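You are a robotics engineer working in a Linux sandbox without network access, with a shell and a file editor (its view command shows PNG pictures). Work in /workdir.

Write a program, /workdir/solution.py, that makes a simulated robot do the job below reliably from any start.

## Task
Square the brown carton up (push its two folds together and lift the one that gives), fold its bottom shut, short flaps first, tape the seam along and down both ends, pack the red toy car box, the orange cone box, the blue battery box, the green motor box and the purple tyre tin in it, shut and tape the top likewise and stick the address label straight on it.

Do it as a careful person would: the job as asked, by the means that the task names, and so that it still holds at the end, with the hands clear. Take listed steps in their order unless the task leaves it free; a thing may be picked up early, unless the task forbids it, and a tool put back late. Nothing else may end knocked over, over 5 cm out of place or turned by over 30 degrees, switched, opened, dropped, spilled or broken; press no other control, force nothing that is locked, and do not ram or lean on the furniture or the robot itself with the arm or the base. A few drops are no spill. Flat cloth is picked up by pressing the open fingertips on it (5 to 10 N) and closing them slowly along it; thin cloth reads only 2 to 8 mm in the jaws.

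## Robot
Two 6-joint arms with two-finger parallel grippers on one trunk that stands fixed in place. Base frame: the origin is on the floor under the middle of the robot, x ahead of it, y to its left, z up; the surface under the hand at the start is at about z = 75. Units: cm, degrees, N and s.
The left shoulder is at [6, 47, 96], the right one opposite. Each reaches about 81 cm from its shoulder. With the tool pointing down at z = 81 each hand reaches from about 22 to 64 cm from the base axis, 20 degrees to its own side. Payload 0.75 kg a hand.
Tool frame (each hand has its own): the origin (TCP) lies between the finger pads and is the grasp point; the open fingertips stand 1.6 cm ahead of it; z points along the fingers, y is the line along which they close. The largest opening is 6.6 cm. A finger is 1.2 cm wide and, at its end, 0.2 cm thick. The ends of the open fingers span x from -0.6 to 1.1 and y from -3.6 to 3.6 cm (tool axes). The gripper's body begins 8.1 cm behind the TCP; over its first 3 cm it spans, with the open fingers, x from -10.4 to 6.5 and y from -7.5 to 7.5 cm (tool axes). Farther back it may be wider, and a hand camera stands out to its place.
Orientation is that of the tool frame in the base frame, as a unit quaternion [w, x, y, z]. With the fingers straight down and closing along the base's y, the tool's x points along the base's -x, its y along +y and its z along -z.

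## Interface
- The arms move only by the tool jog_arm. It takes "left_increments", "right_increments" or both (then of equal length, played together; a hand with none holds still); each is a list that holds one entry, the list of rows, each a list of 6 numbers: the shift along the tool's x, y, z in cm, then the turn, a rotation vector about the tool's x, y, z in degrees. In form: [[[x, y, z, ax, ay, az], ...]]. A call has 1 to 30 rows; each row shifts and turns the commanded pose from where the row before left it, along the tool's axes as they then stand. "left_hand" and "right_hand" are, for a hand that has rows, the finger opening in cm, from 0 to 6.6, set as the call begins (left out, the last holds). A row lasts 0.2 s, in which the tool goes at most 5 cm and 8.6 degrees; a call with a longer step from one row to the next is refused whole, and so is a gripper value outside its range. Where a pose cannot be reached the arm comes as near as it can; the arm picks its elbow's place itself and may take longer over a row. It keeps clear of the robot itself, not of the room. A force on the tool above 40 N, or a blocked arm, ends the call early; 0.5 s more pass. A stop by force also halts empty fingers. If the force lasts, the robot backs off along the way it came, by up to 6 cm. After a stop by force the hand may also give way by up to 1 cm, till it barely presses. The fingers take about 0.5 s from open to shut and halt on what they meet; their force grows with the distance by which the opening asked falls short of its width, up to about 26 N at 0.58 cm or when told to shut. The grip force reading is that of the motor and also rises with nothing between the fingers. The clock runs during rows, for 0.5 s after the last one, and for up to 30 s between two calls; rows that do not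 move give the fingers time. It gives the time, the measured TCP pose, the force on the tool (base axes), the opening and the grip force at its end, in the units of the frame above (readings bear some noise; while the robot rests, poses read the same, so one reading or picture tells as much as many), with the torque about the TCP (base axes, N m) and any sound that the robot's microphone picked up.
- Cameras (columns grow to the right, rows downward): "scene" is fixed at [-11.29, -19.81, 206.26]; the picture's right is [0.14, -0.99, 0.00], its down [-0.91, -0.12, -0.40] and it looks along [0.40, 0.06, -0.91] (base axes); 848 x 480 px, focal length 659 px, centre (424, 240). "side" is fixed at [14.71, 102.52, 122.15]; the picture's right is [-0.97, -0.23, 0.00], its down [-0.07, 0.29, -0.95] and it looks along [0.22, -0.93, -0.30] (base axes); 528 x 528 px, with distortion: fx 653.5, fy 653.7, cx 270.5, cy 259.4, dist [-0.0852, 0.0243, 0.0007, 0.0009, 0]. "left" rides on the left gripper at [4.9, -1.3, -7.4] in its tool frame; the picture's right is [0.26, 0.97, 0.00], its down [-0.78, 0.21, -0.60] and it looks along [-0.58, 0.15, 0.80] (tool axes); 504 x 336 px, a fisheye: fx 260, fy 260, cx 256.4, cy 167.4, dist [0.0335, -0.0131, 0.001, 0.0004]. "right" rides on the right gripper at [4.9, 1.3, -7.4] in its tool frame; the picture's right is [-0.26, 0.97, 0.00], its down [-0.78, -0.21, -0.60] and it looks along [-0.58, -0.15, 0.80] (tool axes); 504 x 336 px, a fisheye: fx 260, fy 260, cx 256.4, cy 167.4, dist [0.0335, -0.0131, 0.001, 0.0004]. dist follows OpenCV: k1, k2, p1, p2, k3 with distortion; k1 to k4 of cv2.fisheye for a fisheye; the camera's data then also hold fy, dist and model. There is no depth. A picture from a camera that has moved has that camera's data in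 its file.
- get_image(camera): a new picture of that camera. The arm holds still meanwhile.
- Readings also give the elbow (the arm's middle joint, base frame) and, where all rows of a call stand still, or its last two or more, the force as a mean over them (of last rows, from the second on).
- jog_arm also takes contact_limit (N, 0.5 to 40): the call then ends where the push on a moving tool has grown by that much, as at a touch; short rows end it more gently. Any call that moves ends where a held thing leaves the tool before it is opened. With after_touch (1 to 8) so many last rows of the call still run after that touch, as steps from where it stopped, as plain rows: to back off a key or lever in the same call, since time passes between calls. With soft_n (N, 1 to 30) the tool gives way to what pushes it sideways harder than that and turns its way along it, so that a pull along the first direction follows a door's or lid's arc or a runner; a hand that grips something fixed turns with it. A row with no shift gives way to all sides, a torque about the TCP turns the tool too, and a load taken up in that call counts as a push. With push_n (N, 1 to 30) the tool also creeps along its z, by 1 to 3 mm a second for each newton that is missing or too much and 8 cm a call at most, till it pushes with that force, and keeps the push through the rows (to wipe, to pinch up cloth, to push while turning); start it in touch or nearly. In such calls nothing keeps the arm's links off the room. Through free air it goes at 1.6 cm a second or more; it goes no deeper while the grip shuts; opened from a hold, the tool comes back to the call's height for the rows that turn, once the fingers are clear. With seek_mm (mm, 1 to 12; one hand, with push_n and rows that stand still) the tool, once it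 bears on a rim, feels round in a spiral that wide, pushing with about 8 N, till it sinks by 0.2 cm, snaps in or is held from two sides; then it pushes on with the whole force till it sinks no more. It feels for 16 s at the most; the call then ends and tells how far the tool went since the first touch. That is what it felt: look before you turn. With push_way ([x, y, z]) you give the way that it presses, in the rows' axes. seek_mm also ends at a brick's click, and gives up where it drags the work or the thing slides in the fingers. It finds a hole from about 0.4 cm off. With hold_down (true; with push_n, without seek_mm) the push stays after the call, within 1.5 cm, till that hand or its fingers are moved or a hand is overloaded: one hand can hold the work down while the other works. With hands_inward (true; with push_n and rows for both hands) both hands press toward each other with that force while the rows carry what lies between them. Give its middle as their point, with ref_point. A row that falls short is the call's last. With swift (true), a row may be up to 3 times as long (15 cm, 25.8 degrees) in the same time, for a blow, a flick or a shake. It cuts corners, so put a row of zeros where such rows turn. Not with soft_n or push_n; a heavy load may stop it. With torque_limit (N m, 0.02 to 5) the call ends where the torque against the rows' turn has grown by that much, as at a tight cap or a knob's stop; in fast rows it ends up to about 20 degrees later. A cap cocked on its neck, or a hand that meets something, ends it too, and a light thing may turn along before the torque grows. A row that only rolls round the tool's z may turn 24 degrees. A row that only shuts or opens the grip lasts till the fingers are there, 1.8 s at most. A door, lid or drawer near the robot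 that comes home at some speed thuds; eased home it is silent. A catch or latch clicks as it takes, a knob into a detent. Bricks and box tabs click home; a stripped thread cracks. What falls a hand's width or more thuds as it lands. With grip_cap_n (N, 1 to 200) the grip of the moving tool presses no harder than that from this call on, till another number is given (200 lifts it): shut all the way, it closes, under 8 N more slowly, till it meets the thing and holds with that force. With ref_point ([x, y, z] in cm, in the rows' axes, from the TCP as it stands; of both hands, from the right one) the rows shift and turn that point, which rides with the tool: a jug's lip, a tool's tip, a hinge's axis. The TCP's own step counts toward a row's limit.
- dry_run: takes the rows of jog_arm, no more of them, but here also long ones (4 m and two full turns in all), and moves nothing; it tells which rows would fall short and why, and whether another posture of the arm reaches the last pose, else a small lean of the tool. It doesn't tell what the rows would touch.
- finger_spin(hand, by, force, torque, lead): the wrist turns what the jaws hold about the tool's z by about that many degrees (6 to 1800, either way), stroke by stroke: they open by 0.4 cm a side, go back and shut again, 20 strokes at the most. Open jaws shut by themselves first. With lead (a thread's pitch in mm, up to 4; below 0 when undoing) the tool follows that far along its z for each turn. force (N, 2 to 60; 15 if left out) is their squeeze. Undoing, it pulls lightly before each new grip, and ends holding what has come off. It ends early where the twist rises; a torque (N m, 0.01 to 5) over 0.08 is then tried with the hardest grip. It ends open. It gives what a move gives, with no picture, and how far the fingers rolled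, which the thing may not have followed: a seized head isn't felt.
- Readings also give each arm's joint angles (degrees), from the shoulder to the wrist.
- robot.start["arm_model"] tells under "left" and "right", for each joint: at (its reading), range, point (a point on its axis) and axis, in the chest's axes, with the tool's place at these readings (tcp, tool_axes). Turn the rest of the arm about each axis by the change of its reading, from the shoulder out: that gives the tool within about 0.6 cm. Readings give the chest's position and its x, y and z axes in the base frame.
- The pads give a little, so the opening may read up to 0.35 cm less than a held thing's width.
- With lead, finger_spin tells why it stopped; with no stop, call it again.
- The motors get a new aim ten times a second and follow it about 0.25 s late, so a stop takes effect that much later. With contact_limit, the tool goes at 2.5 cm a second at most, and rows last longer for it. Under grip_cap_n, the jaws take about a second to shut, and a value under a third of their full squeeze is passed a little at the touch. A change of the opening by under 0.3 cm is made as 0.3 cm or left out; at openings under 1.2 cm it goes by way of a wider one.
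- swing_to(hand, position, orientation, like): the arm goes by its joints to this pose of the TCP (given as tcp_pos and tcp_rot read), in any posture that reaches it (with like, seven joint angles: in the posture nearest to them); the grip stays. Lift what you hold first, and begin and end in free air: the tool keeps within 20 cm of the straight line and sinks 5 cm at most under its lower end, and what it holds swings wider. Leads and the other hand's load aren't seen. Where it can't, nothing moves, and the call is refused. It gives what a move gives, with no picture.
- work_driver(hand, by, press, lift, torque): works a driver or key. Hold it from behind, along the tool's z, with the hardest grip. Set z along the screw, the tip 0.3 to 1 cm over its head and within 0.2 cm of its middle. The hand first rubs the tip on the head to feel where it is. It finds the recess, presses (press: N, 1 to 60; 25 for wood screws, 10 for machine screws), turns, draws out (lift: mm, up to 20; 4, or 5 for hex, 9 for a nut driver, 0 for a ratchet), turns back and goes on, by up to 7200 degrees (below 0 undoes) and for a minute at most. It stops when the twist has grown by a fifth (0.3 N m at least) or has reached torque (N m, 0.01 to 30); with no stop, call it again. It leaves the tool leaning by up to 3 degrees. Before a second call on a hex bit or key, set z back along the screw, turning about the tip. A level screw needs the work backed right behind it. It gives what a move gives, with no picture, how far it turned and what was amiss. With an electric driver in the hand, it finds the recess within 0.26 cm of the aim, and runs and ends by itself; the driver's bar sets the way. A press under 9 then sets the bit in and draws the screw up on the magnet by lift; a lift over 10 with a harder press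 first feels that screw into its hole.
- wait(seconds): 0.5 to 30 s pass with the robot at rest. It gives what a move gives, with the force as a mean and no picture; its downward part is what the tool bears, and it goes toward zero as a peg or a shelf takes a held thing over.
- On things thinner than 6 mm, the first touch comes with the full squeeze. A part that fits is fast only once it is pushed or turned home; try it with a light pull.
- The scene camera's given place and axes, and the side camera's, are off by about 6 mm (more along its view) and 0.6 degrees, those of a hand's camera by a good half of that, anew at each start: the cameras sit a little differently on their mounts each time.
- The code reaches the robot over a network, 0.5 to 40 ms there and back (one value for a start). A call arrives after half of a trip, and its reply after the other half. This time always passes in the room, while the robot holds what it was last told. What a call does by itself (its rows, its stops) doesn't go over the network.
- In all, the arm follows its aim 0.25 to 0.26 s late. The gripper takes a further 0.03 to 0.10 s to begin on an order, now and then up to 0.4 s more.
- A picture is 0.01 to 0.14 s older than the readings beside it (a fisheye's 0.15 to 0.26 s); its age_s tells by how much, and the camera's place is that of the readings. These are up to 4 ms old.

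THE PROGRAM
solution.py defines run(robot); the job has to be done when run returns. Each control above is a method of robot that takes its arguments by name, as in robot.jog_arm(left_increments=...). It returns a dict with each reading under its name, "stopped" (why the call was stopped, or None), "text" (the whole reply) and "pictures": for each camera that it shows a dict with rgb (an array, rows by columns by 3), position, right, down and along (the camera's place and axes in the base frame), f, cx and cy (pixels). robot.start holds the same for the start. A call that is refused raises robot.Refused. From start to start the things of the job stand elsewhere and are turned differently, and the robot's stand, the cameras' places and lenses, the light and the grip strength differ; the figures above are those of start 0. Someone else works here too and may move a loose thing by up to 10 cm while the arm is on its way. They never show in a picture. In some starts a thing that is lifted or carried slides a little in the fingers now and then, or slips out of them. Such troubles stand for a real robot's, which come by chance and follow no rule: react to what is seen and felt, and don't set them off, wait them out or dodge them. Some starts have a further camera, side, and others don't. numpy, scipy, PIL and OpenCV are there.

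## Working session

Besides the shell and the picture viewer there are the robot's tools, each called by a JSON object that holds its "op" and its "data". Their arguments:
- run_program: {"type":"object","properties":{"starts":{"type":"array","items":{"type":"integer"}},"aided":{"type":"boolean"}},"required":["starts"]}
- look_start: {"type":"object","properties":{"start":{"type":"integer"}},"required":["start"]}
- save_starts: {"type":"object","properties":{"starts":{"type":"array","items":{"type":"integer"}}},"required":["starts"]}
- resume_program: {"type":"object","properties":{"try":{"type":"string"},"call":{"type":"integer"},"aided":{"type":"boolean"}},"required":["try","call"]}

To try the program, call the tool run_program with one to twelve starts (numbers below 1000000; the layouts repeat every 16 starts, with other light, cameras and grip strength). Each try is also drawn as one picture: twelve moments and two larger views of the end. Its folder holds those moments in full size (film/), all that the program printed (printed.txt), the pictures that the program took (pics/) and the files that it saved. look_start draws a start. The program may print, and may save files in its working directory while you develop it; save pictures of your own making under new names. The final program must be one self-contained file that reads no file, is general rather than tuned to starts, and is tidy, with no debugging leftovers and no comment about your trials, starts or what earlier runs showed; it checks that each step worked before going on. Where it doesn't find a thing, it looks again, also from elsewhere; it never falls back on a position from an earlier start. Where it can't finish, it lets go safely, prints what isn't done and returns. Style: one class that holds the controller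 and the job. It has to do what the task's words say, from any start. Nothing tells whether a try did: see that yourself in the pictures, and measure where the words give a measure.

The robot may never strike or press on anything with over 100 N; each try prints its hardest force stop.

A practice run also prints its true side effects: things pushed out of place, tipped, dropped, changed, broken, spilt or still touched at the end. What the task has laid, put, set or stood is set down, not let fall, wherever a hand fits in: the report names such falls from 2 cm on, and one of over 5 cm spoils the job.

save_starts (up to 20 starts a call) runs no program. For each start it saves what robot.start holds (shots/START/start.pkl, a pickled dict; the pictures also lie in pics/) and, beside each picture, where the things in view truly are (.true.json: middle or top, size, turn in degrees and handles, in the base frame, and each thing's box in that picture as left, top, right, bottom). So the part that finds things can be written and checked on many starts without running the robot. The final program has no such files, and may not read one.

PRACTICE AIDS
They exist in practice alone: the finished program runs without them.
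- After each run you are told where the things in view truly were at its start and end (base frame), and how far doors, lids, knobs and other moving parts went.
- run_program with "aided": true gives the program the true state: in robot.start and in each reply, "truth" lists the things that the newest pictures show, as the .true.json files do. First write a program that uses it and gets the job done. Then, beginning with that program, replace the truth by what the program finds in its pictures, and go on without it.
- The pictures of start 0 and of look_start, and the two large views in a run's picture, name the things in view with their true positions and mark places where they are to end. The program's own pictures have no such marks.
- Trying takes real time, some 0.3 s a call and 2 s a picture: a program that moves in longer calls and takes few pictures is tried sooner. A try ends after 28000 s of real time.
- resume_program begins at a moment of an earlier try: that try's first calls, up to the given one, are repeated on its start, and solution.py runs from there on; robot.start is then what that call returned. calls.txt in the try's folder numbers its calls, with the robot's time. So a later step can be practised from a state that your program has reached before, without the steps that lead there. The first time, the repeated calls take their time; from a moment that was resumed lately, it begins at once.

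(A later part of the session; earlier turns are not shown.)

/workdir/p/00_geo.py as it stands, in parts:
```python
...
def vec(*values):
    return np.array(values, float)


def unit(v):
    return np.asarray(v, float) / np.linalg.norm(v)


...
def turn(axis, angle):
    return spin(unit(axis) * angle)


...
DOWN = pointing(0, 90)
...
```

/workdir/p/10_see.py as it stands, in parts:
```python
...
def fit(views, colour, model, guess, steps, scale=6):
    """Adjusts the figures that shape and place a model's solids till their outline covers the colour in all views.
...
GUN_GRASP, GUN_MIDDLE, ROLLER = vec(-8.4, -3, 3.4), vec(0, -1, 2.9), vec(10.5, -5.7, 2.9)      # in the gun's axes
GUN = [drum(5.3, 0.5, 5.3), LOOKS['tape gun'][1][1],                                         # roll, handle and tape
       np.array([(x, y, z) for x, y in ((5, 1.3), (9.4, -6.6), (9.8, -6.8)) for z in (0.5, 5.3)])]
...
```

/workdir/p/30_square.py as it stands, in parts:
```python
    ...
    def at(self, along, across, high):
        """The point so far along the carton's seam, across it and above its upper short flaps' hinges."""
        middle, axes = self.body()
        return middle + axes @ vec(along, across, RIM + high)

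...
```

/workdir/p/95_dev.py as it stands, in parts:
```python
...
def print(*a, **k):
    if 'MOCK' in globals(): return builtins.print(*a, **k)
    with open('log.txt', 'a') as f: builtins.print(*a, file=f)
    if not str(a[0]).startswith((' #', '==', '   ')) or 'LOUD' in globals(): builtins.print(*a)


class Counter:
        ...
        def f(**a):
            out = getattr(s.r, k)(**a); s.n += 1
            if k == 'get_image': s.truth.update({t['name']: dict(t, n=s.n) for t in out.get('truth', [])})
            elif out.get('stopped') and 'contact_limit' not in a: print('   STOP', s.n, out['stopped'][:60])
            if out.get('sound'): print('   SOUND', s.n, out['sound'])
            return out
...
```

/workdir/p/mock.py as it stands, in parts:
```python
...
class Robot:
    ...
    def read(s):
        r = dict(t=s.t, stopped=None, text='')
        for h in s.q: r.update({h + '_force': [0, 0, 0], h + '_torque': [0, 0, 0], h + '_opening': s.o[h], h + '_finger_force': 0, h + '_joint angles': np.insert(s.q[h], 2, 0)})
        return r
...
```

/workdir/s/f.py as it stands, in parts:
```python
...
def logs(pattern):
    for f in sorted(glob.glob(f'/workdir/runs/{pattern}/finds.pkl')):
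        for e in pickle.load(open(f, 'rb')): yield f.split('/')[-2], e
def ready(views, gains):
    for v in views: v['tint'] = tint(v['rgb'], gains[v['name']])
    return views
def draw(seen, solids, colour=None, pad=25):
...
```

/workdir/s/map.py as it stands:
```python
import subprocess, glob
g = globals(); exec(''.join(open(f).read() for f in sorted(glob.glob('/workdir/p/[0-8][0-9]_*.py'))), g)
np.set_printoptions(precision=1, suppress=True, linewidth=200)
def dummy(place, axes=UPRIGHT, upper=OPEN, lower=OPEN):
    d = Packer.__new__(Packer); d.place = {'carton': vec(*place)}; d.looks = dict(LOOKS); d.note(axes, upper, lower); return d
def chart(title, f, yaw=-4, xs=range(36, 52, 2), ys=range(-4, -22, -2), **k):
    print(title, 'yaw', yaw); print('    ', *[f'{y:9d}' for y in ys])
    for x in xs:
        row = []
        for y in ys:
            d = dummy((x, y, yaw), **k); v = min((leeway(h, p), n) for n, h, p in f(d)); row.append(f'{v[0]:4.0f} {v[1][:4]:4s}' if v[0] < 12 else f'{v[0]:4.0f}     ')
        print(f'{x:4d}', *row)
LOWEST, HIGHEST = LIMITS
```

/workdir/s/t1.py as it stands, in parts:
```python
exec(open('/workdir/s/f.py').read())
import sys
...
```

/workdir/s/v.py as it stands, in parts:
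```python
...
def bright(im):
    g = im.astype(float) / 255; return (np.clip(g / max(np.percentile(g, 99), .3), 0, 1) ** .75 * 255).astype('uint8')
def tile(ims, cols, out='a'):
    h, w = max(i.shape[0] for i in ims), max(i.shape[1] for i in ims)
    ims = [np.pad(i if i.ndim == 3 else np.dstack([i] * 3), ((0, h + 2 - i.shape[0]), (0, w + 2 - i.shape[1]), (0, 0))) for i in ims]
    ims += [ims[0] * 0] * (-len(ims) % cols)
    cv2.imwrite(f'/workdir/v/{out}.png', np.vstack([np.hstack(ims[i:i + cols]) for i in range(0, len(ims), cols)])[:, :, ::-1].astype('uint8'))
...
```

```bash
cd /workdir && for s in 4 5; do echo "--- $s"; s/l 089_start$s 999 170 | sed -n '/== 0 /,/== 1 /p'; done; echo; for s in 0 1 2 3 4 5 6 7; do echo "--- $s"; s/l 089_start$s 999 170 | grep -E " tape |INCOMPL" | sed -E 's/ l\[.*//' | tr '\n' ';'; echo; done; grep -h confirm runs/089*/log.txt | awk '{print $3, $4}' | sort -k2 -n | tail -22 | tr '\n' ';'
```

```text
--- 4
== 0 finding the things #44 t=91
 #48 found tape gun [50.5 -40.7 23.7] 0.0 
 #48 found carton [39.8 -8.7 11.6] 0.2 C[38.5, -1.5, 75.2] -79.0 t0 rw=2
 #56 found tape gun [50.5 -40.7 23.6] 0.0 
 #56 found carton [42.6 -13.3 -0.1] 5.3 C[42.7, -5.9, 75.2] -91.0 t0 rw=2
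 STOP 61 stopped in row 1 (right hand): the force on the tool passed 
While squaring the carton up: an arm was stopped on its way
 #70 found tape gun [50.5 -40.7 23.7] 0.0 
 #70 found carton [42.6 -13.3 -0.2] 0.0 C[42.7, -5.9, 75.2] -91.0 t0 rw=2
 #79 at folds {'left': 0.2, 'right': -0.09} 0.49 37.47 l[0.1 -0.1 0.3] r[0.3 -0.5 0.2] C[42.5, -5.4, 75.2] -90.0 t0 lw=2 rw=2 
 #82 pushed -1.66 l[0.5 0.8 0.2] r[1. -1.5 0.6] C[42.9, -5.3, 75.3] -90.0 t0 lw=37 rw=37 
 #85 arc l[-0.1 0.7 -0.7] r[0.7 -0.4 1.4] C[42.5, -4.7, 75.2] -88.0 t0 lw=89 rw=89 
 #88 held l[-0.3 0 -0.5] r[0 0.2 -0.1] C[42.5, -4.7, 75.2] -88.0 t0 lw=90 rw=90 
 #92 flap l[-0.2 -0.2 -0.2] r[0.2 0.1 -0.1] C[42.8, -4.6, 75.2] -89.0 t0 lb=97 lw=88 rw=88 
== 1 squaring the carton up #95 t=191
--- 5
== 0 finding the things #40 t=81
 #44 found tape gun [52.2 -46. 0.6] 0.1 
 #44 found carton [46.6 -21.3 5.4] 0.1 C[46.0, -13.6, 75.2] -85.0 t0 rw=2
 #52 found tape gun [52.1 -46. 0.5] 0.0 
 #52 found carton [42.4 -21. -1.5] 4.2 C[42.7, -13.3, 75.2] -91.0 t0 rw=2
 STOP 57 stopped in row 1 (right hand): the force on the tool passed 
While squaring the carton up: an arm was stopped on its way
 #66 found tape gun [52.2 -46. 0.5] 0.0 
 #66 found carton [42.4 -21. -1.5] 0.0 C[42.7, -13.3, 75.2] -91.0 t0 rw=2
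 #74 found tape gun [52.2 -46. 0.6] 0.0 
 #74 found carton [42.4 -21. -0.2] 0.0 C[42.5, -13.3, 75.2] -90.0 t0 rw=2
 #84 at folds {'left': -0.1, 'right': -0.1} 0.81 37.46 l[0.4 0.3 0.3] r[0.4 -0.7 0.] C[42.5, -12.6, 75.3] -90.0 t0 lw=2 rw=2 
 #87 pushed -1.75 l[0.9 1. 0.3] r[0.8 -1.6 0.5] C[42.9, -12.6, 75.3] -90.0 t0 lw=38 rw=38 
 #90 arc l[0.1 0.7 -0.9] r[0.9 -0.2 1.4] C[42.4, -12.3, 75.2] -87.0 t0 lw=91 rw=91 
 #93 held l[-0.1 0.1 -0.6] r[0 0.4 -0.2] C[42.4, -12.3, 75.2] -87.0 t0 lw=93 rw=93 
 #97 flap l[-0.5 -0.2 -0.2] r[0.2 0.3 -0.2] C[42.7, -12.2, 75.2] -89.0 t0 bb=-3 lb=95 lw=92 rw=92 
== 1 squaring the carton up #100 t=194

--- 0
 #49 found tape gun [47.4 -50.3 -7.7] 0.3 ; #57 found tape gun [47.3 -50.2 -7.7] 0.1 ; #210 found tape gun [47.4 -50.2 -7.4] 0.1 ; #283 tape -0.01 0.3; #287 tape 0.18 0.67; #290 tape -0.01 0.01; #290 TAPE INCOMPLETE;
--- 1
 #44 found tape gun [57.2 -40. -7.2] 0.2 ; #52 found tape gun [57.2 -40. -7.2] 0.0 ; #156 found tape gun [57.2 -40. -7.4] 0.0 ; #225 tape 0.96 1.0; #229 tape 0.44 0.45; #232 tape 1.0 1.01;
--- 2
 #44 found tape gun [45.3 -37.3 5.7] 0.2 ; #52 found tape gun [45.3 -37.3 5.8] 0.0 ; #72 found tape gun [45.3 -37.3 6.1] 0.0 ; #80 found tape gun [45.3 -37.3 5.8] 0.0 ; #98 found tape gun [45.6 -38.2 6.5] 1.0 ; #116 found tape gun [45.6 -38.2 6.5] 0.0 ; #222 found tape gun [45.6 -38.2 6.5] 0.0 ; #283 found tape gun [46.1 -38.2 5.4] 0.5 ; #363 tape -0.03 0.07; #368 tape -0.01 0.01;
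--- 3
 #44 found tape gun [50. -40.9 12.8] 0.2 ; #52 found tape gun [49.9 -40.9 13.] 0.1 ; #158 found tape gun [49.9 -40.9 12.9] 0.0 ; #231 tape 0.72 0.76; #235 tape 0.43 0.44; #238 tape 0.98 1.01;
--- 4
 #48 found tape gun [50.5 -40.7 23.7] 0.0 ; #56 found tape gun [50.5 -40.7 23.6] 0.0 ; #70 found tape gun [50.5 -40.7 23.7] 0.0 ; #175 found tape gun [50.5 -40.6 23.8] 0.1 ; #251 tape 0.61 0.63; #256 tape 0.46 0.46; #259 tape -0.0 0.01; #259 TAPE INCOMPLETE; #760 found tape gun [50.6 -40.4 23.1] 0.3 ; #833 tape 0.6 0.63; #837 tape 0.31 0.49; #840 tape -0.01 0.0; #840 TAPE INCOMPLETE;
--- 5
 #44 found tape gun [52.2 -46. 0.6] 0.1 ; #52 found tape gun [52.1 -46. 0.5] 0.0 ; #66 found tape gun [52.2 -46. 0.5] 0.0 ; #74 found tape gun [52.2 -46. 0.6] 0.0 ; #178 found tape gun [52.2 -46. 0.4] 0.0 ; #257 tape 0.77 0.8; #261 tape -0.02 0.01; #264 tape -0.01 0.0; #264 TAPE INCOMPLETE; #740 found tape gun [53.3 -46.3 -0.9] 1.1 ; #813 tape 0.74 0.79; #817 tape -0.01 0.01; #820 tape 0.96 1.0; #820 TAPE INCOMPLETE;
--- 6
 #44 found tape gun [48.3 -44.3 -8.] 0.1 ; #52 found tape gun [48.2 -44.2 -8.] 0.0 ; #156 found tape gun [48.4 -44.3 -8.2] 0.1 ; #232 tape 0.71 0.73; #236 tape 0.0 0.01; #239 tape -0.01 0.01; #239 TAPE INCOMPLETE; #709 found tape gun [48.8 -44.8 -9.3] 0.6 ; #782 tape -0.01 -0.01; #786 tape -0.01 0.0; #790 tape -0.01 0.01; #790 TAPE INCOMPLETE;
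--- 7
 #44 found tape gun [51.3 -40.4 -8.3] 0.2 ; #52 found tape gun [51.4 -40.3 -8.1] 0.0 ; #160 found tape gun [51.4 -40.4 -8.7] 0.1 ; #244 found tape gun [36.7 -43.8 -0.1] 8.8 ; #319 tape 0.71 0.73; #323 tape 0.44 0.46; #326 tape 0.85 0.89; #770 found tape gun [37.7 -44.8 -3.5] 1.4 ; #802 NOT FOUND tape gun [37. -37.8 0.] 0.0 ;While taping its top: the tape gun is not to be seen; #825 NOT FOUND tape gun [37. -37.8 0.] 0.0 ;While taping its top: the tape gun is not to be seen; #848 NOT FOUND tape gun [37. -37.8 0.] 0.0 ;While taping its top: the tape gun is not to be seen; #871 NOT FOUND tape gun [37. -37.8 0.] 0.0 ;While taping its top: the tape gun is not to be seen;
0.29 4.23;1.01 4.5;0.27 4.63;0.31 4.9;0.29 4.91;0.41 5.52;0.38 5.64;1.68 6.48;0.37 6.57;0.4 7.05;0.24 7.14;1.33 7.59;1.01 8.7;0.44 9.6;0.46 9.79;0.59 13.75;1.02 16.3;1.05 17.69;0.62 20.19;8.94 314.85;14.35 351.77;8.16 377.97;
```

```bash
cd /workdir && cat > s/g10.py <<'E'
exec(open('/workdir/s/f.py').read())
import sys
rows=[]
for run in sorted(glob.glob(f'/workdir/runs/{sys.argv[1]}')):
    es=[e for r,e in logs(run.split('/')[-1]) if e[0]=='tape']
    for i in range(0,len(es),3):
        ims=[bright(e[1]) for e in es[i:i+3]]
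        im=np.zeros((150,372,3),'uint8'); x=0
        for k in ims: im[:k.shape[0],x:x+k.shape[1]]=k[:,:372-x]; x+=k.shape[1]+3
        rows.append(cv2.putText(im,run[-10:],(3,12),0,.4,(0,255,255)))
tile(rows,4)
E
python s/g10.py '089*'
```

```text
(no output)
```

View /workdir/v/a.png

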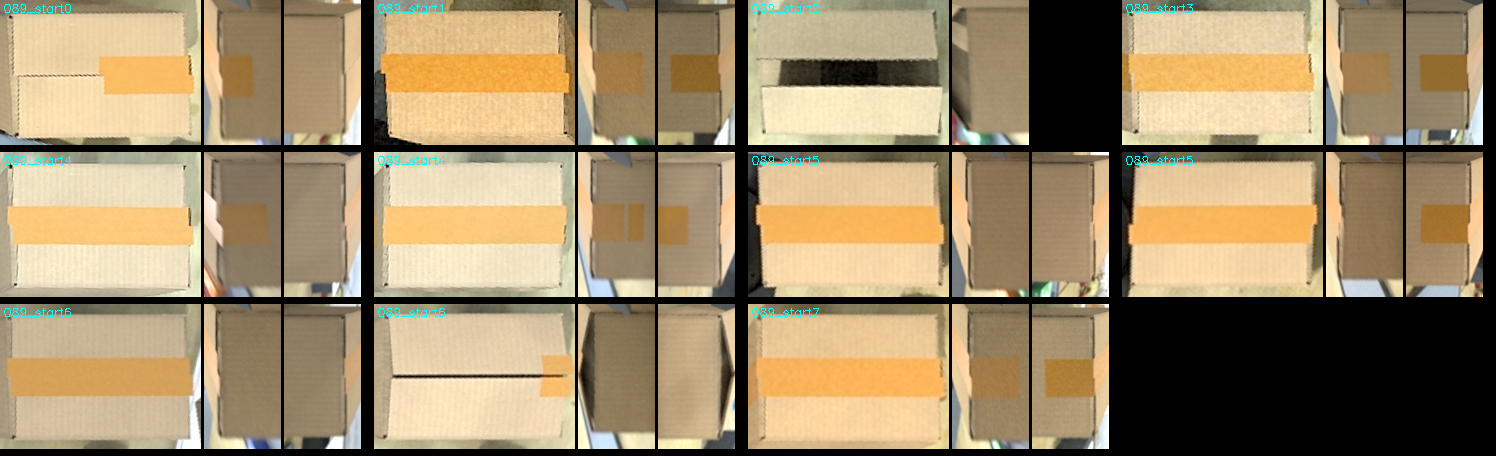

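```bash
cd /workdir && for s in 0 1 3 4 5 6 7; do echo "--- $s"; s/l 089_start$s 999 260 | grep -E "felt|far wall|far edge| top |near edge|near wall|near foot|#[0-9]+ tape " | sed -E 's/ l\[[^]]*\]//; s/ C\[[^]]*\] [-0-9.]+( t[0-9]+)?//; s/ (lw|rw|lb|rb|bb|fb|lt|rt|bt|ft)=[-0-9]+//g; s/ swing.*//; s/^ #[0-9]+//; s/(tape [-0-9. ]+) r.*/\1/; s/roller//; s/lean //' | tr '\n' ';' | sed 's/; felt/\n felt/g; s/; near wall/\n    near wall/g'; echo; done
```

```text
--- 0
 felt -0.53 r[-0.2 -0.2 0.6] [9.5 0.4 2.2] [14.8 1.]; far wall [-0.19, -0.84, -0.2] 2.2 r[-0.4 0.2 0.] [13.5 0.6 -4.7] [6.2 0.5]; far edge [-0.22, -0.45, 0.02] 2.23 r[-0.5 0.1 0.] [13.2 0.4 -0.] [12.6 0.6]; top r[0.2 -0.2 -0.2] [4.7 0.2 1.9] [4.8 0.2]; near edge r[0. -0.1 -0.4] [-9.5 -0.1 1.7] [11.4 -0.4]
    near wall [0.12, 0.89, 0.12] 2.2 r[0.4 -0.1 0.] [-12.1 0.4 -0.6] [57. 1.8]; near foot [0.05, 0.65, -0.19] 2.23 r[0.5 -0.3 0.] [-12.3 0.3 -5.5] [55.7 1.7]; tape -0.01 0.3; tape 0.18 0.67; tape -0.01 0.01;
--- 1
 felt -1.01 r[-0.2 0 0.6] [8.4 1.4 2.4] [13.9 3.9]; far wall [-0.4, -0.88, -0.13] 2.18 r[-0.3 0.1 -0.1] [13.1 1.1 -4.6] [5.9 1.9]; far edge [-0.21, -0.63, 0.01] 2.22 r[-0.3 0.1 -0.2] [13. 1.2 -0.1] [12.8 2.5]; top r[0. -0.1 -0.2] [4. 0.9 2.] [4.3 2.2]; near edge r[0 -0.2 -0.2] [-10.3 0.5 2.] [10.7 2.]
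    near wall [0.15, 0.91, 0.1] 2.18 r[0.3 0 -0.] [-12.5 0.9 -0.5] [57. 2.8]; near foot [0.08, 0.83, -0.15] 2.18 r[0.4 -0.2 0.1] [-12.6 0.9 -5.1] [56.4 3.4]; tape 0.96 1.0; tape 0.44 0.45; tape 1.0 1.01;
--- 3
 felt -0.63 r[0. -0.2 0.7] [9.2 -0.2 2.3] [14.6 0.6]; far wall [-0.28, -0.77, -0.11] 2.17 r[-0.3 0.2 -0.2] [12.4 0 -4.7] [4.7 0.4]; far edge [-0.07, -0.63, 0.01] 2.17 r[-0.3 0. -0.2] [12.4 -0.2 -0.2] [11.9 0.2]; top r[0. -0.1 -0.1] [3.9 -0.2 2.] [5.1 0.5]; near edge r[0.1 -0.1 -0.2] [-10.2 -0.4 1.9] [11.8 -0.5]
    near wall [0.17, 1.05, 0.13] 2.2 r[0.3 -0.1 0.1] [-13.1 0.5 -0.3] [56.4 2.8]; near foot [0.01, 1.11, 0.1] 2.24 r[0.5 -0.3 0.3] [-13. -0.2 -4.8] [55.8 0.9]; tape 0.72 0.76; tape 0.43 0.44; tape 0.98 1.01;
--- 4
 felt -0.6 r[-0.3 0 0.7] [9. 0.5 2.3] [14.7 3.4]; far wall [-0.38, -0.8, -0.1] 2.18 r[-0.4 0.1 -0.1] [12.9 0.6 -4.6] [5.6 2.9]; far edge [-0.17, -0.7, -0.01] 2.22 r[-0.3 0.2 -0.1] [13. 0.9 -0.1] [12.6 3.2]; top r[0 -0.1 -0.1] [4.1 0.3 2.] [5. 2.7]; near edge r[-0.1 -0.2 -0.2] [-10.1 0.3 2.] [11.5 2.9]
    near wall [0.05, 0.82, -0.03] 2.18 r[0.4 -0.2 0.1] [-12.5 0.4 -0.3] [58.2 1.6]; near foot [-0.06, 0.93, 0.14] 2.18 r[0.4 -0.1 0.4] [-12.5 0.7 -4.4] [58.3 2.3]; tape 0.61 0.63; tape 0.46 0.46; tape -0.0 0.01;== 13 folding its top shut #742 t=1117
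 felt -0.66 r[0.1 0.1 0.8] [9.4 1. 2.3] [14.2 3.8]; far wall [-0.11, -0.82, -0.14] 2.18 r[-0.4 0.1 -0.1] [13. 1. -4.7] [4.8 3.7]; far edge [-0.16, -0.45, 0.1] 2.18 r[-0.3 0.1 -0.2] [13. 0.9 -0.3] [11.6 3.2]; top r[-0.1 -0.1 0.5] [4.5 -0.3 2.4] [4.9 0.5]; near edge r[0. -0.1 0.1] [-9.3 -0.4 2.2] [12.2 0.1]
    near wall [0.07, 0.83, -0.06] 2.18 r[0.4 -0.2 0.] [-12.5 0.5 0.1] [58.4 2.1]; near foot [-0.03, 1.01, 0.05] 2.18 r[0.5 -0.2 0.4] [-12.5 0.5 -4.3] [57.6 2.]; tape 0.6 0.63; tape 0.31 0.49; tape -0.01 0.0;== 14 taping its top #841 t=1285;
--- 5
 felt -0.7 r[-0.2 0 0.8] [9.7 1.4 2.3] [15.1 4.6]; far wall [-0.29, -0.77, -0.23] 2.18 r[-0.3 0.1 -0.] [13.1 1.1 -4.6] [5. 3.]; far edge [-0.12, -0.44, 0.05] 2.21 r[-0.4 0.2 -0.2] [13.1 1.4 -0.2] [12.6 3.6]; top r[-0.1 0 0.] [4.1 0.9 2.] [4.4 2.8]; near edge r[-0.1 -0.1 -0.2] [-9.7 1. 2.] [11.5 3.3]
    near wall [0.06, 0.8, 0.16] 2.18 r[0.4 -0.1 0.1] [-12.4 0.7 -0.2] [58.1 2.8]; near foot [0.06, 0.59, -0.16] 2.21 r[0.5 -0.2 0.4] [-12.4 0.4 -4.7] [57.4 2.2]; tape 0.77 0.8; tape -0.02 0.01; tape -0.01 0.0;== 13 folding its top shut #722 t=1070
 felt -0.56 r[0. 0.1 0.7] [9. 1.4 2.3] [14.2 3.8]; far wall [-0.15, -0.81, -0.12] 2.21 r[-0.4 0.2 -0.] [13.2 1.3 -4.7] [6.1 3.2]; far edge [-0.13, -0.35, 0.09] 2.24 r[-0.4 0.2 -0.4] [13.2 1.4 -0.5] [13.4 3.6]; top r[-0.2 -0.2 0.3] [4.4 1.2 2.3] [5.8 4.4]; near edge r[-0.1 -0.2 0.1] [-9.5 1.3 2.2] [13.2 4.7]
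    near wall [0.22, 1.22, -0.15] 2.18 r[0 0 0.] [-12.3 0.8 0.3] [59.7 2.2]; near foot [0.12, 1.6, 0.18] 2.18 r[-0.1 0. 0.3] [-12.3 1.1 -3.9] [59.6 2.8]; tape 0.74 0.79; tape -0.01 0.01; tape 0.96 1.0;== 14 taping its top #821 t=1235;
--- 6
 felt -0.67 r[-0.1 -0.1 0.8] [9.2 0.8 2.3] [14.1 2.8]; far wall [-0.29, -0.78, -0.17] 2.23 r[-0.4 0.1 0.] [12.9 0.3 -4.4] [5.9 1.2]; far edge [-0.31, -0.48, -0.02] 2.26 r[-0.5 0.2 -0.1] [12.8 0.5 0.] [13.3 1.5]; top r[0 -0.2 -0.3] [3.8 -0.1 2.] [4.1 0.8]; near edge r[0.1 -0.1 -0.3] [-10.2 0. 1.9] [11.2 0.9]
    near wall [0.13, 0.82, 0.13] 2.21 r[0.4 -0.2 0.1] [-12.7 0.2 -0.5] [57.1 1.5]; near foot [0.07, 0.63, -0.16] 2.23 r[0.5 -0.2 0.2] [-12.7 0.2 -5.1] [56.5 1.4]; tape 0.71 0.73; tape 0.0 0.01; tape -0.01 0.01;While folding its top shut: an arm was stopped on its way;== 13 folding its top shut #690 t=1034
 felt -0.52 r[0. 0.1 0.6] [9.3 0.5 2.2] [14.3 1.5]; far wall [-0.2, -0.57, -0.1] 2.19 r[-0.4 0.3 -0.1] [12.8 0.5 -4.8] [3.6 1.4]; far edge [-0.06, -0.32, 0.12] 2.19 r[-0.5 0.3 -0.2] [12.7 0.7 -0.2] [10.7 2.2]; top r[-0.1 -0.1 0.1] [9.6 -1. 2.3] [19. -2.1]; near edge r[-0.2 -0.2 -0.4] [-5.7 -1.4 2.3] [22.9 -2.9]
    near wall [0.17, 0.82, 0.11] 2.21 r[0.4 -0.2 0.1] [-12.7 0.6 -0.] [57. 2.7]; near foot [0.02, 0.87, 0.1] 2.26 r[0.6 -0.4 0.1] [-12.7 0. -4.9] [55.7 1.2]; tape -0.01 -0.01; tape -0.01 0.0; tape -0.01 0.01;== 14 taping its top #791 t=1199;
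--- 7
 felt -0.51 r[-0.2 0 0.6] [8.9 0.8 2.2] [14.4 4.5]; far wall [-0.2, -0.79, -0.19] 2.18 r[-0.2 0. -0.1] [13. 0.4 -4.7] [5.6 0.5]; far edge [-0.16, -0.65, -0.04] 2.21 r[-0.4 -0.2 -0.1] [12.8 0.3 -0.2] [12.7 1.]; top r[0. -0.3 0.] [4.2 0.3 2.] [5.5 1.]; near edge r[0. -0.3 0.1] [-9.6 0.1 2.] [12.7 0.8]
    near wall [0.27, 0.85, 0.27] 2.18 r[0.3 -0.2 -0.1] [-12.7 1.4 -0.8] [56.9 3.4]; near foot [0.15, 0.79, -0.08] 2.21 r[0.4 -0.1 0.2] [-12.6 1.5 -5.] [56.9 3.4]
 felt -0.96 r[0.1 -0.3 0.6] [9.8 0. 2.] [14.8 1.4]; far wall [-0.37, -0.81, -0.08] 2.18 r[-0.3 0.1 -0.1] [13. 0.4 -4.9] [5.9 -0.1]; far edge [-0.22, -0.55, 0.06] 2.21 r[-0.3 0.1 -0.1] [13. 0.5 -0.3] [12.9 0.3]; top r[0.1 -0.3 0.1] [3.9 0.2 2.] [4.3 0.1]; near edge r[0.1 -0.2 0.2] [-9.8 0.3 1.9] [12. 0.7]
    near wall [0.25, 1.01, 0.22] 2.18 r[0.3 -0.2 0.4] [-12.6 1.3 -0.5] [57. 2.8]; near foot [0.15, 0.75, -0.14] 2.21 r[0.4 -0.3 0.2] [-12.6 1.3 -5.1] [56.9 3.3]; tape 0.71 0.73; tape 0.44 0.46; tape 0.85 0.89;== 13 folding its top shut #752 t=1129;FAIL taping its top 871;
```

```bash
cd /workdir && cat > s/g11.py <<'E'
exec(open('/workdir/s/f.py').read())
import sys
ims=[]
for run,e in logs('089*'):
    if e[0]=='say' and e[1]=='sighted' and (run[-1] in sys.argv[1]):
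        _,_,v,poses,gains,T=e; ready([v],gains); p,R=poses['right']
        roller=DOWN.T@turn(Y,43.5)@(ROLLER-GUN_GRASP)+.5*Z
        sol=[p+R@roller+(pts-ROLLER)@(R@DOWN.T@turn(Y,43.5)).T for pts in GUN]
        ims.append((run,[cv2.resize(draw(v,sol,c,12),None,fx=.6,fy=.6,interpolation=cv2.INTER_AREA) for c in (None,'amber')]))
out=[]
for r in sorted({r for r,_ in ims}):
    k=[i for q,i in ims if q==r]
    for j in (0,3,-1): out+=k[j]
tile(out,6)
E
python s/g11.py 2157
```

```text
(no output)
```

View /workdir/v/a.png

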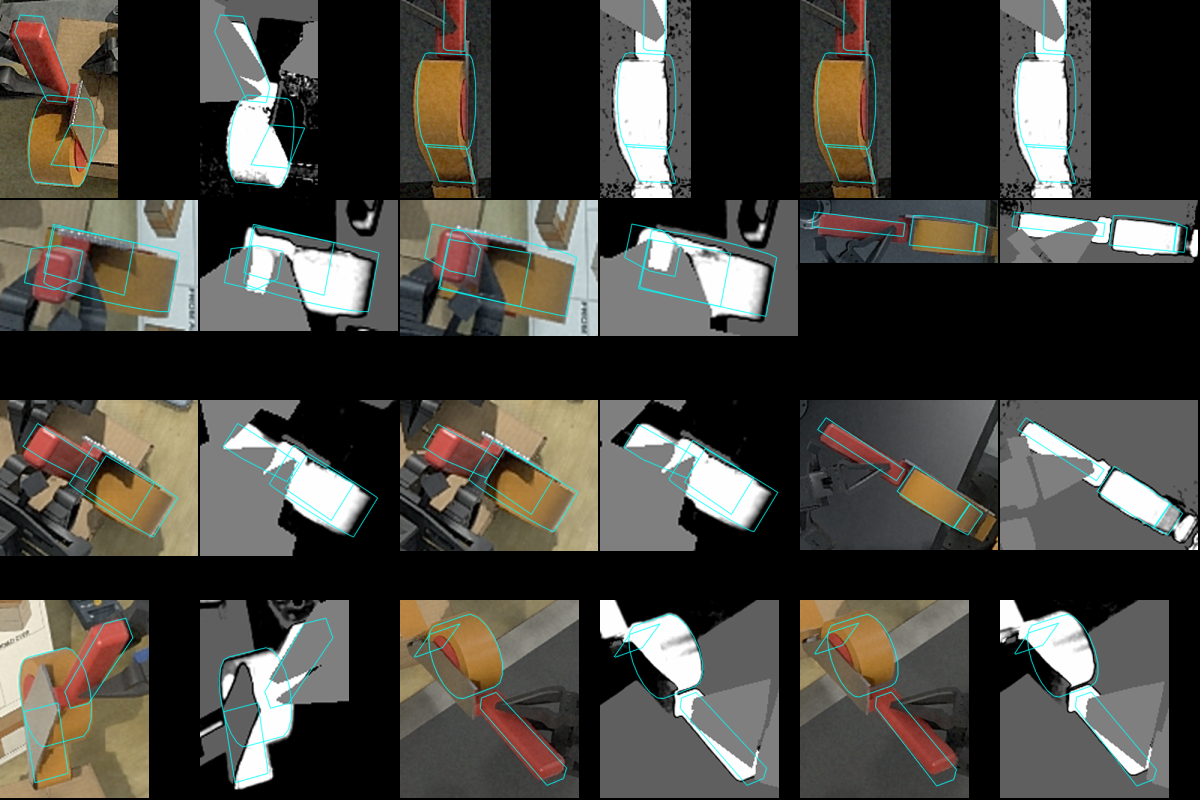

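```bash
cd /workdir && ls runs | sed -n '45,75p' | tr '\n' ' '; for r in 060 061 062 079 056; do ls runs/${r}_*/pics 2>/dev/null | grep right.png | tail -3 | tr '\n' ' '; echo $r; done; cat p/x; ls x
```

```text
046_start11 047_start11 048_start11 049_start11 050_start11 051_start11 052_start11 053_start11 054_start11 055_start11 056_start11 057_start11 058_start11 059_start11 060_start11 061_start11 062_start11 063_start0 063_start4 063_start9 064_start0 064_start1 064_start2 064_start3 064_start4 064_start5 064_start6 064_start7 065_start10 065_start11 065_start12 217_right.png 228_right.png 060
229_right.png 061
062
171_right.png 178_right.png 190_right.png 079
056
#!/bin/bash
# x NAME [FROM CALL [STEP]] : build with an experiment appended
cd /workdir; n=$1; shift; p/b "$@"; cat x/$n.py >> solution.py
hold.py
insp.py
lab.py
over.py
pop.py
```

```bash
cd /workdir && python - <<'E'
import cv2,numpy as np
f=['runs/060_start11/pics/217_right.png','runs/060_start11/pics/228_right.png','runs/079_start11/pics/171_right.png','runs/079_start11/pics/190_right.png']
ims=[cv2.imread(x) for x in f]
ims=[np.clip(i*(200/np.percentile(i,98)),0,255).astype('uint8') for i in ims]
cv2.imwrite('v/a.png',np.vstack([np.hstack(ims[:2]),np.hstack(ims[2:])]))
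E
```

```text
(no output)
```

View /workdir/v/a.png

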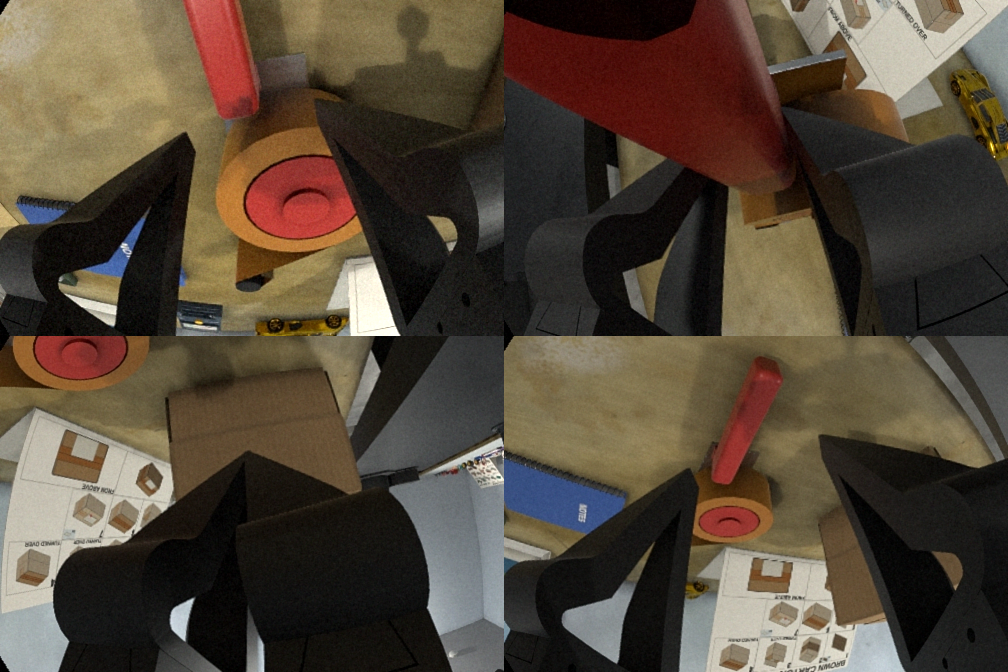

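```bash
cd /workdir && cat > s/t2.py <<'E'
exec(open('/workdir/s/f.py').read())
for run,e in logs('089*'):
    if e[0]=='say' and e[1]=='sighted':
        _,_,v,poses,gains,T=e; ready([v],gains); p,R=poses['right']; t=T.get('red tape gun')
        if not t or 'handles' not in t: continue
        c=vec(*t['handles'][0]); w=vec(*t['centre'])-c; a=unit(np.cross(w,R[:,1])); h=turn(a,-11.3)@unit(w); b=np.cross(a,h); P=c+23.3*h-2.7*b
        roller=DOWN.T@turn(Y,43.5)@(ROLLER-GUN_GRASP)+.5*Z
        def model(at): return [p+R@roller+(at[0],at[1],0)+(pts-ROLLER)@(R@DOWN.T@turn(Y,43.5+(at[2] if len(at)>2 else 0))).T for pts in GUN]
        a1,_,s1=fit([v],'amber',model,vec(0,0),vec(.7,.7)); a2,_,s2=fit([v],'amber',model,vec(0,0,0),vec(.7,.7,.2))
        n=p+R@roller
        print(run[-1],'nom',n-P,'fixed',n[:2]+a1-P[:2],f'{s1:.2f}','prior',n[:2]+a2[:2]-P[:2],a2[2:], 'lean',round(np.degrees(np.arcsin(h[0]))))
E
python s/t2.py | awk 'NR%1==0' | cut -c1-120 | uniq -w 22 | head -70
```

```text
0 nom [-0.4  0.4  0.1] fixed [-1.2 -0.1] 0.92 prior [-1.2 -0.1] [0.1] lean 14
0 nom [-0.2  0.3  0.3] fixed [-1.  -0.3] 0.89 prior [-1.  -0.2] [0.1] lean 14
0 nom [-0.1  0.3  0.2] fixed [-0.9 -0.2] 0.86 prior [-0.9 -0.1] [0.] lean 14
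0 nom [-1.2 -0.6  0.7] fixed [-0.6 -0.5] 0.83 prior [-0.7 -0.4] [0.5] lean 57
0 nom [-1.2 -0.7  0.7] fixed [-0.6 -0.6] 0.83 prior [-0.5 -0.5] [0.6] lean 57
1 nom [ 0.  -0.6  0.6] fixed [-0.3 -0.7] 0.73 prior [-0.3 -0.9] [-0.6] lean 14
1 nom [-0.  -0.4  0.6] fixed [-0.3 -0.6] 0.73 prior [-0.3 -0.7] [-0.4] lean 14
1 nom [-0.  -0.3  0.6] fixed [-0.3 -0.4] 0.73 prior [-0.3 -0.5] [-0.3] lean 15
1 nom [-0.6 -0.1  0.9] fixed [ 2.1 -0.6] 0.87 prior [ 1.9 -0.6] [0.1] lean 58
2 nom [ 0.5 -0.1  0.4] fixed [-0.2 -0.9] 0.84 prior [-0.2 -0.8] [0.3] lean 13
2 nom [0.3 0.1 0.5] fixed [-0.3 -0.5] 0.85 prior [-0.4 -0.5] [0.2] lean 14
2 nom [ 0.4 -0.1  0.5] fixed [-0.3 -0.7] 0.84 prior [-0.3 -0.6] [0.3] lean 13
2 nom [0.5 0.1 0.4] fixed [ 1.  -0.4] 0.74 prior [ 1.1 -0.4] [-0.] lean 13
2 nom [0.5 0.2 0.4] fixed [ 1.  -0.2] 0.70 prior [ 1.  -0.1] [0.1] lean 12
2 nom [0.4 0.2 0.3] fixed [ 0.8 -0.3] 0.66 prior [ 0.8 -0.3] [0.1] lean 11
2 nom [0.7 0.6 0.1] fixed [ 0.1 -0. ] 0.87 prior [0.1 0.1] [0.4] lean 13
2 nom [0.6 0.8 0. ] fixed [0.1 0.2] 0.81 prior [0.1 0.2] [0.2] lean 13
2 nom [ 0.4  1.  -0. ] fixed [0.7 0.5] 0.66 prior [0.7 0.6] [-0.1] lean 12
2 nom [ 0.7  0.8 -0.1] fixed [1.1 0.4] 0.67 prior [1.1 0.3] [-0.3] lean 12
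2 nom [ 0.6  0.8 -0.1] fixed [1.1 0.3] 0.69 prior [1.1 0.2] [-0.3] lean 12
2 nom [-0.   0.1  0.5] fixed [ 0.7 -0.6] 0.87 prior [ 0.7 -0.6] [-0.1] lean 56
2 nom [-0.   0.2  0.5] fixed [ 0.6 -0.4] 0.86 prior [-1.6 -0.1] [0.3] lean 58
3 nom [1.  1.8 0.4] fixed [-0.3  0.8] 0.88 prior [-0.4  0.5] [-1.5] lean 14
3 nom [1.  1.9 0.3] fixed [-0.4  0.8] 0.87 prior [-0.4  0.6] [-1.4] lean 14
3 nom [0.9 1.9 0.5] fixed [-0.5  0.8] 0.87 prior [-0.5  0.5] [-1.3] lean 15
3 nom [0.9 2.1 0.4] fixed [-0.5  1. ] 0.88 prior [-0.5  0.7] [-1.5] lean 15
3 nom [0.6 1.5 0.6] fixed [1.6 0.4] 0.92 prior [0.1 0.1] [-1.9] lean 58
4 nom [0.2 0.3 0.3] fixed [-0.6 -0.2] 0.66 prior [-0.6 -0.1] [0.2] lean 14
4 nom [0.1 0.4 0.1] fixed [-0.6  0.1] 0.64 prior [-0.6  0.1] [0.2] lean 14
4 nom [0.1 0.5 0.3] fixed [-0.6  0. ] 0.63 prior [-0.6  0. ] [0.2] lean 15
4 nom [0.3 0.3 0.3] fixed [-0.5 -0.1] 0.64 prior [-0.5 -0.1] [0.2] lean 14
4 nom [-0.4  0.2  0.5] fixed [0.2 0. ] 0.80 prior [ 0.2 -0.3] [-1.] lean 60
4 nom [-0.4  0.5  0.4] fixed [0.1 0.3] 0.81 prior [ 0.1 -0. ] [-1.] lean 59
4 nom [ 0.2 -0.1  0.4] fixed [-0.7 -0.3] 0.70 prior [-0.7 -0.3] [0.2] lean 14
4 nom [0.  0.  0.3] fixed [-0.9 -0.1] 0.70 prior [-0.9 -0.1] [0.2] lean 14
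4 nom [0.2 0.  0.4] fixed [-1.  -0.2] 0.70 prior [-1.  -0.2] [-0.] lean 13
4 nom [-0.2  0.9  0.7] fixed [0.3 0.5] 0.80 prior [ 0.2 -0. ] [-2.] lean 57
4 nom [-0.4  1.1  0.4] fixed [0.2 0.6] 0.82 prior [0.1 0.2] [-1.8] lean 58
5 nom [ 0.3 -0.3  0.4] fixed [-0.9 -0.4] 0.96 prior [-0.9 -0.6] [-0.8] lean 14
5 nom [ 0.2 -0.4  0.4] fixed [-0.8 -0.5] 0.88 prior [-0.8 -0.6] [-0.2] lean 14
5 nom [ 0.2 -0.1  0.4] fixed [-0.7 -0.3] 0.88 prior [-0.6 -0.3] [-0.1] lean 15
5 nom [ 0.1 -0.3  0.3] fixed [-1.  -0.5] 0.90 prior [-1.  -0.6] [-0.4] lean 15
5 nom [-1.  -0.5  1.2] fixed [-3.  -0.4] 0.83 prior [-2.9 -0.4] [0.3] lean 58
5 nom [-0.8 -0.3  1.2] fixed [-0.9 -0.5] 0.88 prior [-0.8 -0.4] [0.] lean 57
5 nom [-0.8 -0.2  1.3] fixed [-0.9 -0.2] 0.88 prior [-0.9 -0.3] [-0.1] lean 58
5 nom [ 0.  -0.7  0.4] fixed [-1.1 -0.6] 0.94 prior [-1.  -0.7] [-0.1] lean 15
5 nom [ 0.1 -0.9  0.4] fixed [-0.7 -0.8] 0.90 prior [-0.7 -0.8] [-0.2] lean 15
5 nom [-0.  -0.6  0.3] fixed [-0.7 -0.4] 0.90 prior [-0.7 -0.4] [-0.1] lean 15
5 nom [ 0.1 -0.8  0.3] fixed [-0.6 -0.7] 0.90 prior [-0.6 -0.7] [-0.2] lean 14
5 nom [-0.7 -0.9  0.1] fixed [-0. -1.] 0.92 prior [-0. -1.] [-0.1] lean 60
6 nom [0.3 0.6 0.3] fixed [-0.7 -0.2] 0.84 prior [-0.7 -0.1] [-1.1] lean 14
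6 nom [0.5 0.6 0.2] fixed [-0.5 -0.3] 0.84 prior [-0.5 -0.1] [-0.7] lean 14
6 nom [0.4 0.4 0.3] fixed [-0.7 -0.1] 0.82 prior [-0.6 -0.1] [-1.] lean 14
6 nom [0.6 0.7 0.3] fixed [-0.5  0.1] 0.84 prior [-0.5  0.1] [-0.9] lean 13
6 nom [-0.2 -0.2  0.8] fixed [ 0.2 -0.5] 0.93 prior [ 0.1 -0.7] [-0.6] lean 57
6 nom [-0.2  0.   0.7] fixed [ 0.3 -0.3] 0.95 prior [ 0.3 -0.5] [-0.6] lean 57
6 nom [0.5 0.4 0.2] fixed [-0.5 -0.1] 0.86 prior [-0.5 -0. ] [-0.3] lean 14
6 nom [0.6 0.4 0.2] fixed [-0.5 -0. ] 0.89 prior [-0.5 -0. ] [-0.1] lean 13
6 nom [0.5 0.6 0.2] fixed [-0.9  0.2] 0.87 prior [-0.9  0.1] [-0.1] lean 13
6 nom [0.  0.8 0.6] fixed [ 0. -0.] 0.90 prior [-0.2 -0.5] [-2.1] lean 55
6 nom [0.1 1.  0.6] fixed [0.1 0.2] 0.90 prior [-0.1 -0.3] [-2.1] lean 56
7 nom [ 0.4 -0.   0.4] fixed [-0.4  0. ] 0.62 prior [-0.4 -0. ] [-0.2] lean 14
7 nom [ 0.5 -0.   0.3] fixed [-0.4  0.1] 0.60 prior [-0.4  0.1] [-0.3] lean 14
7 nom [0.5 0.1 0.4] fixed [-0.3  0.1] 0.60 prior [-0.3  0.1] [-0.2] lean 15
7 nom [-0.4 -0.1  0.8] fixed [-0.1  0.1] 0.74 prior [-0.2 -0.3] [-1.2] lean 57
7 nom [-0.4  0.   0.8] fixed [-0.1  0.2] 0.74 prior [-0.2 -0.3] [-1.4] lean 57
7 nom [-0.  -1.   0.9] fixed [-0.9 -0.1] 0.61 prior [-0.9 -0.1] [-0.] lean 14
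7 nom [-0. -1.  1.] fixed [-0.9  0. ] 0.61 prior [-1.  0.] [-0.1] lean 14
7 nom [ 0.  -0.7  0.9] fixed [-0.9  0.2] 0.61 prior [-0.9  0.2] [0.] lean 14
7 nom [-0.  -0.8  1. ] fixed [-1.   0.1] 0.63 prior [-1.   0.1] [0.] lean 13
```

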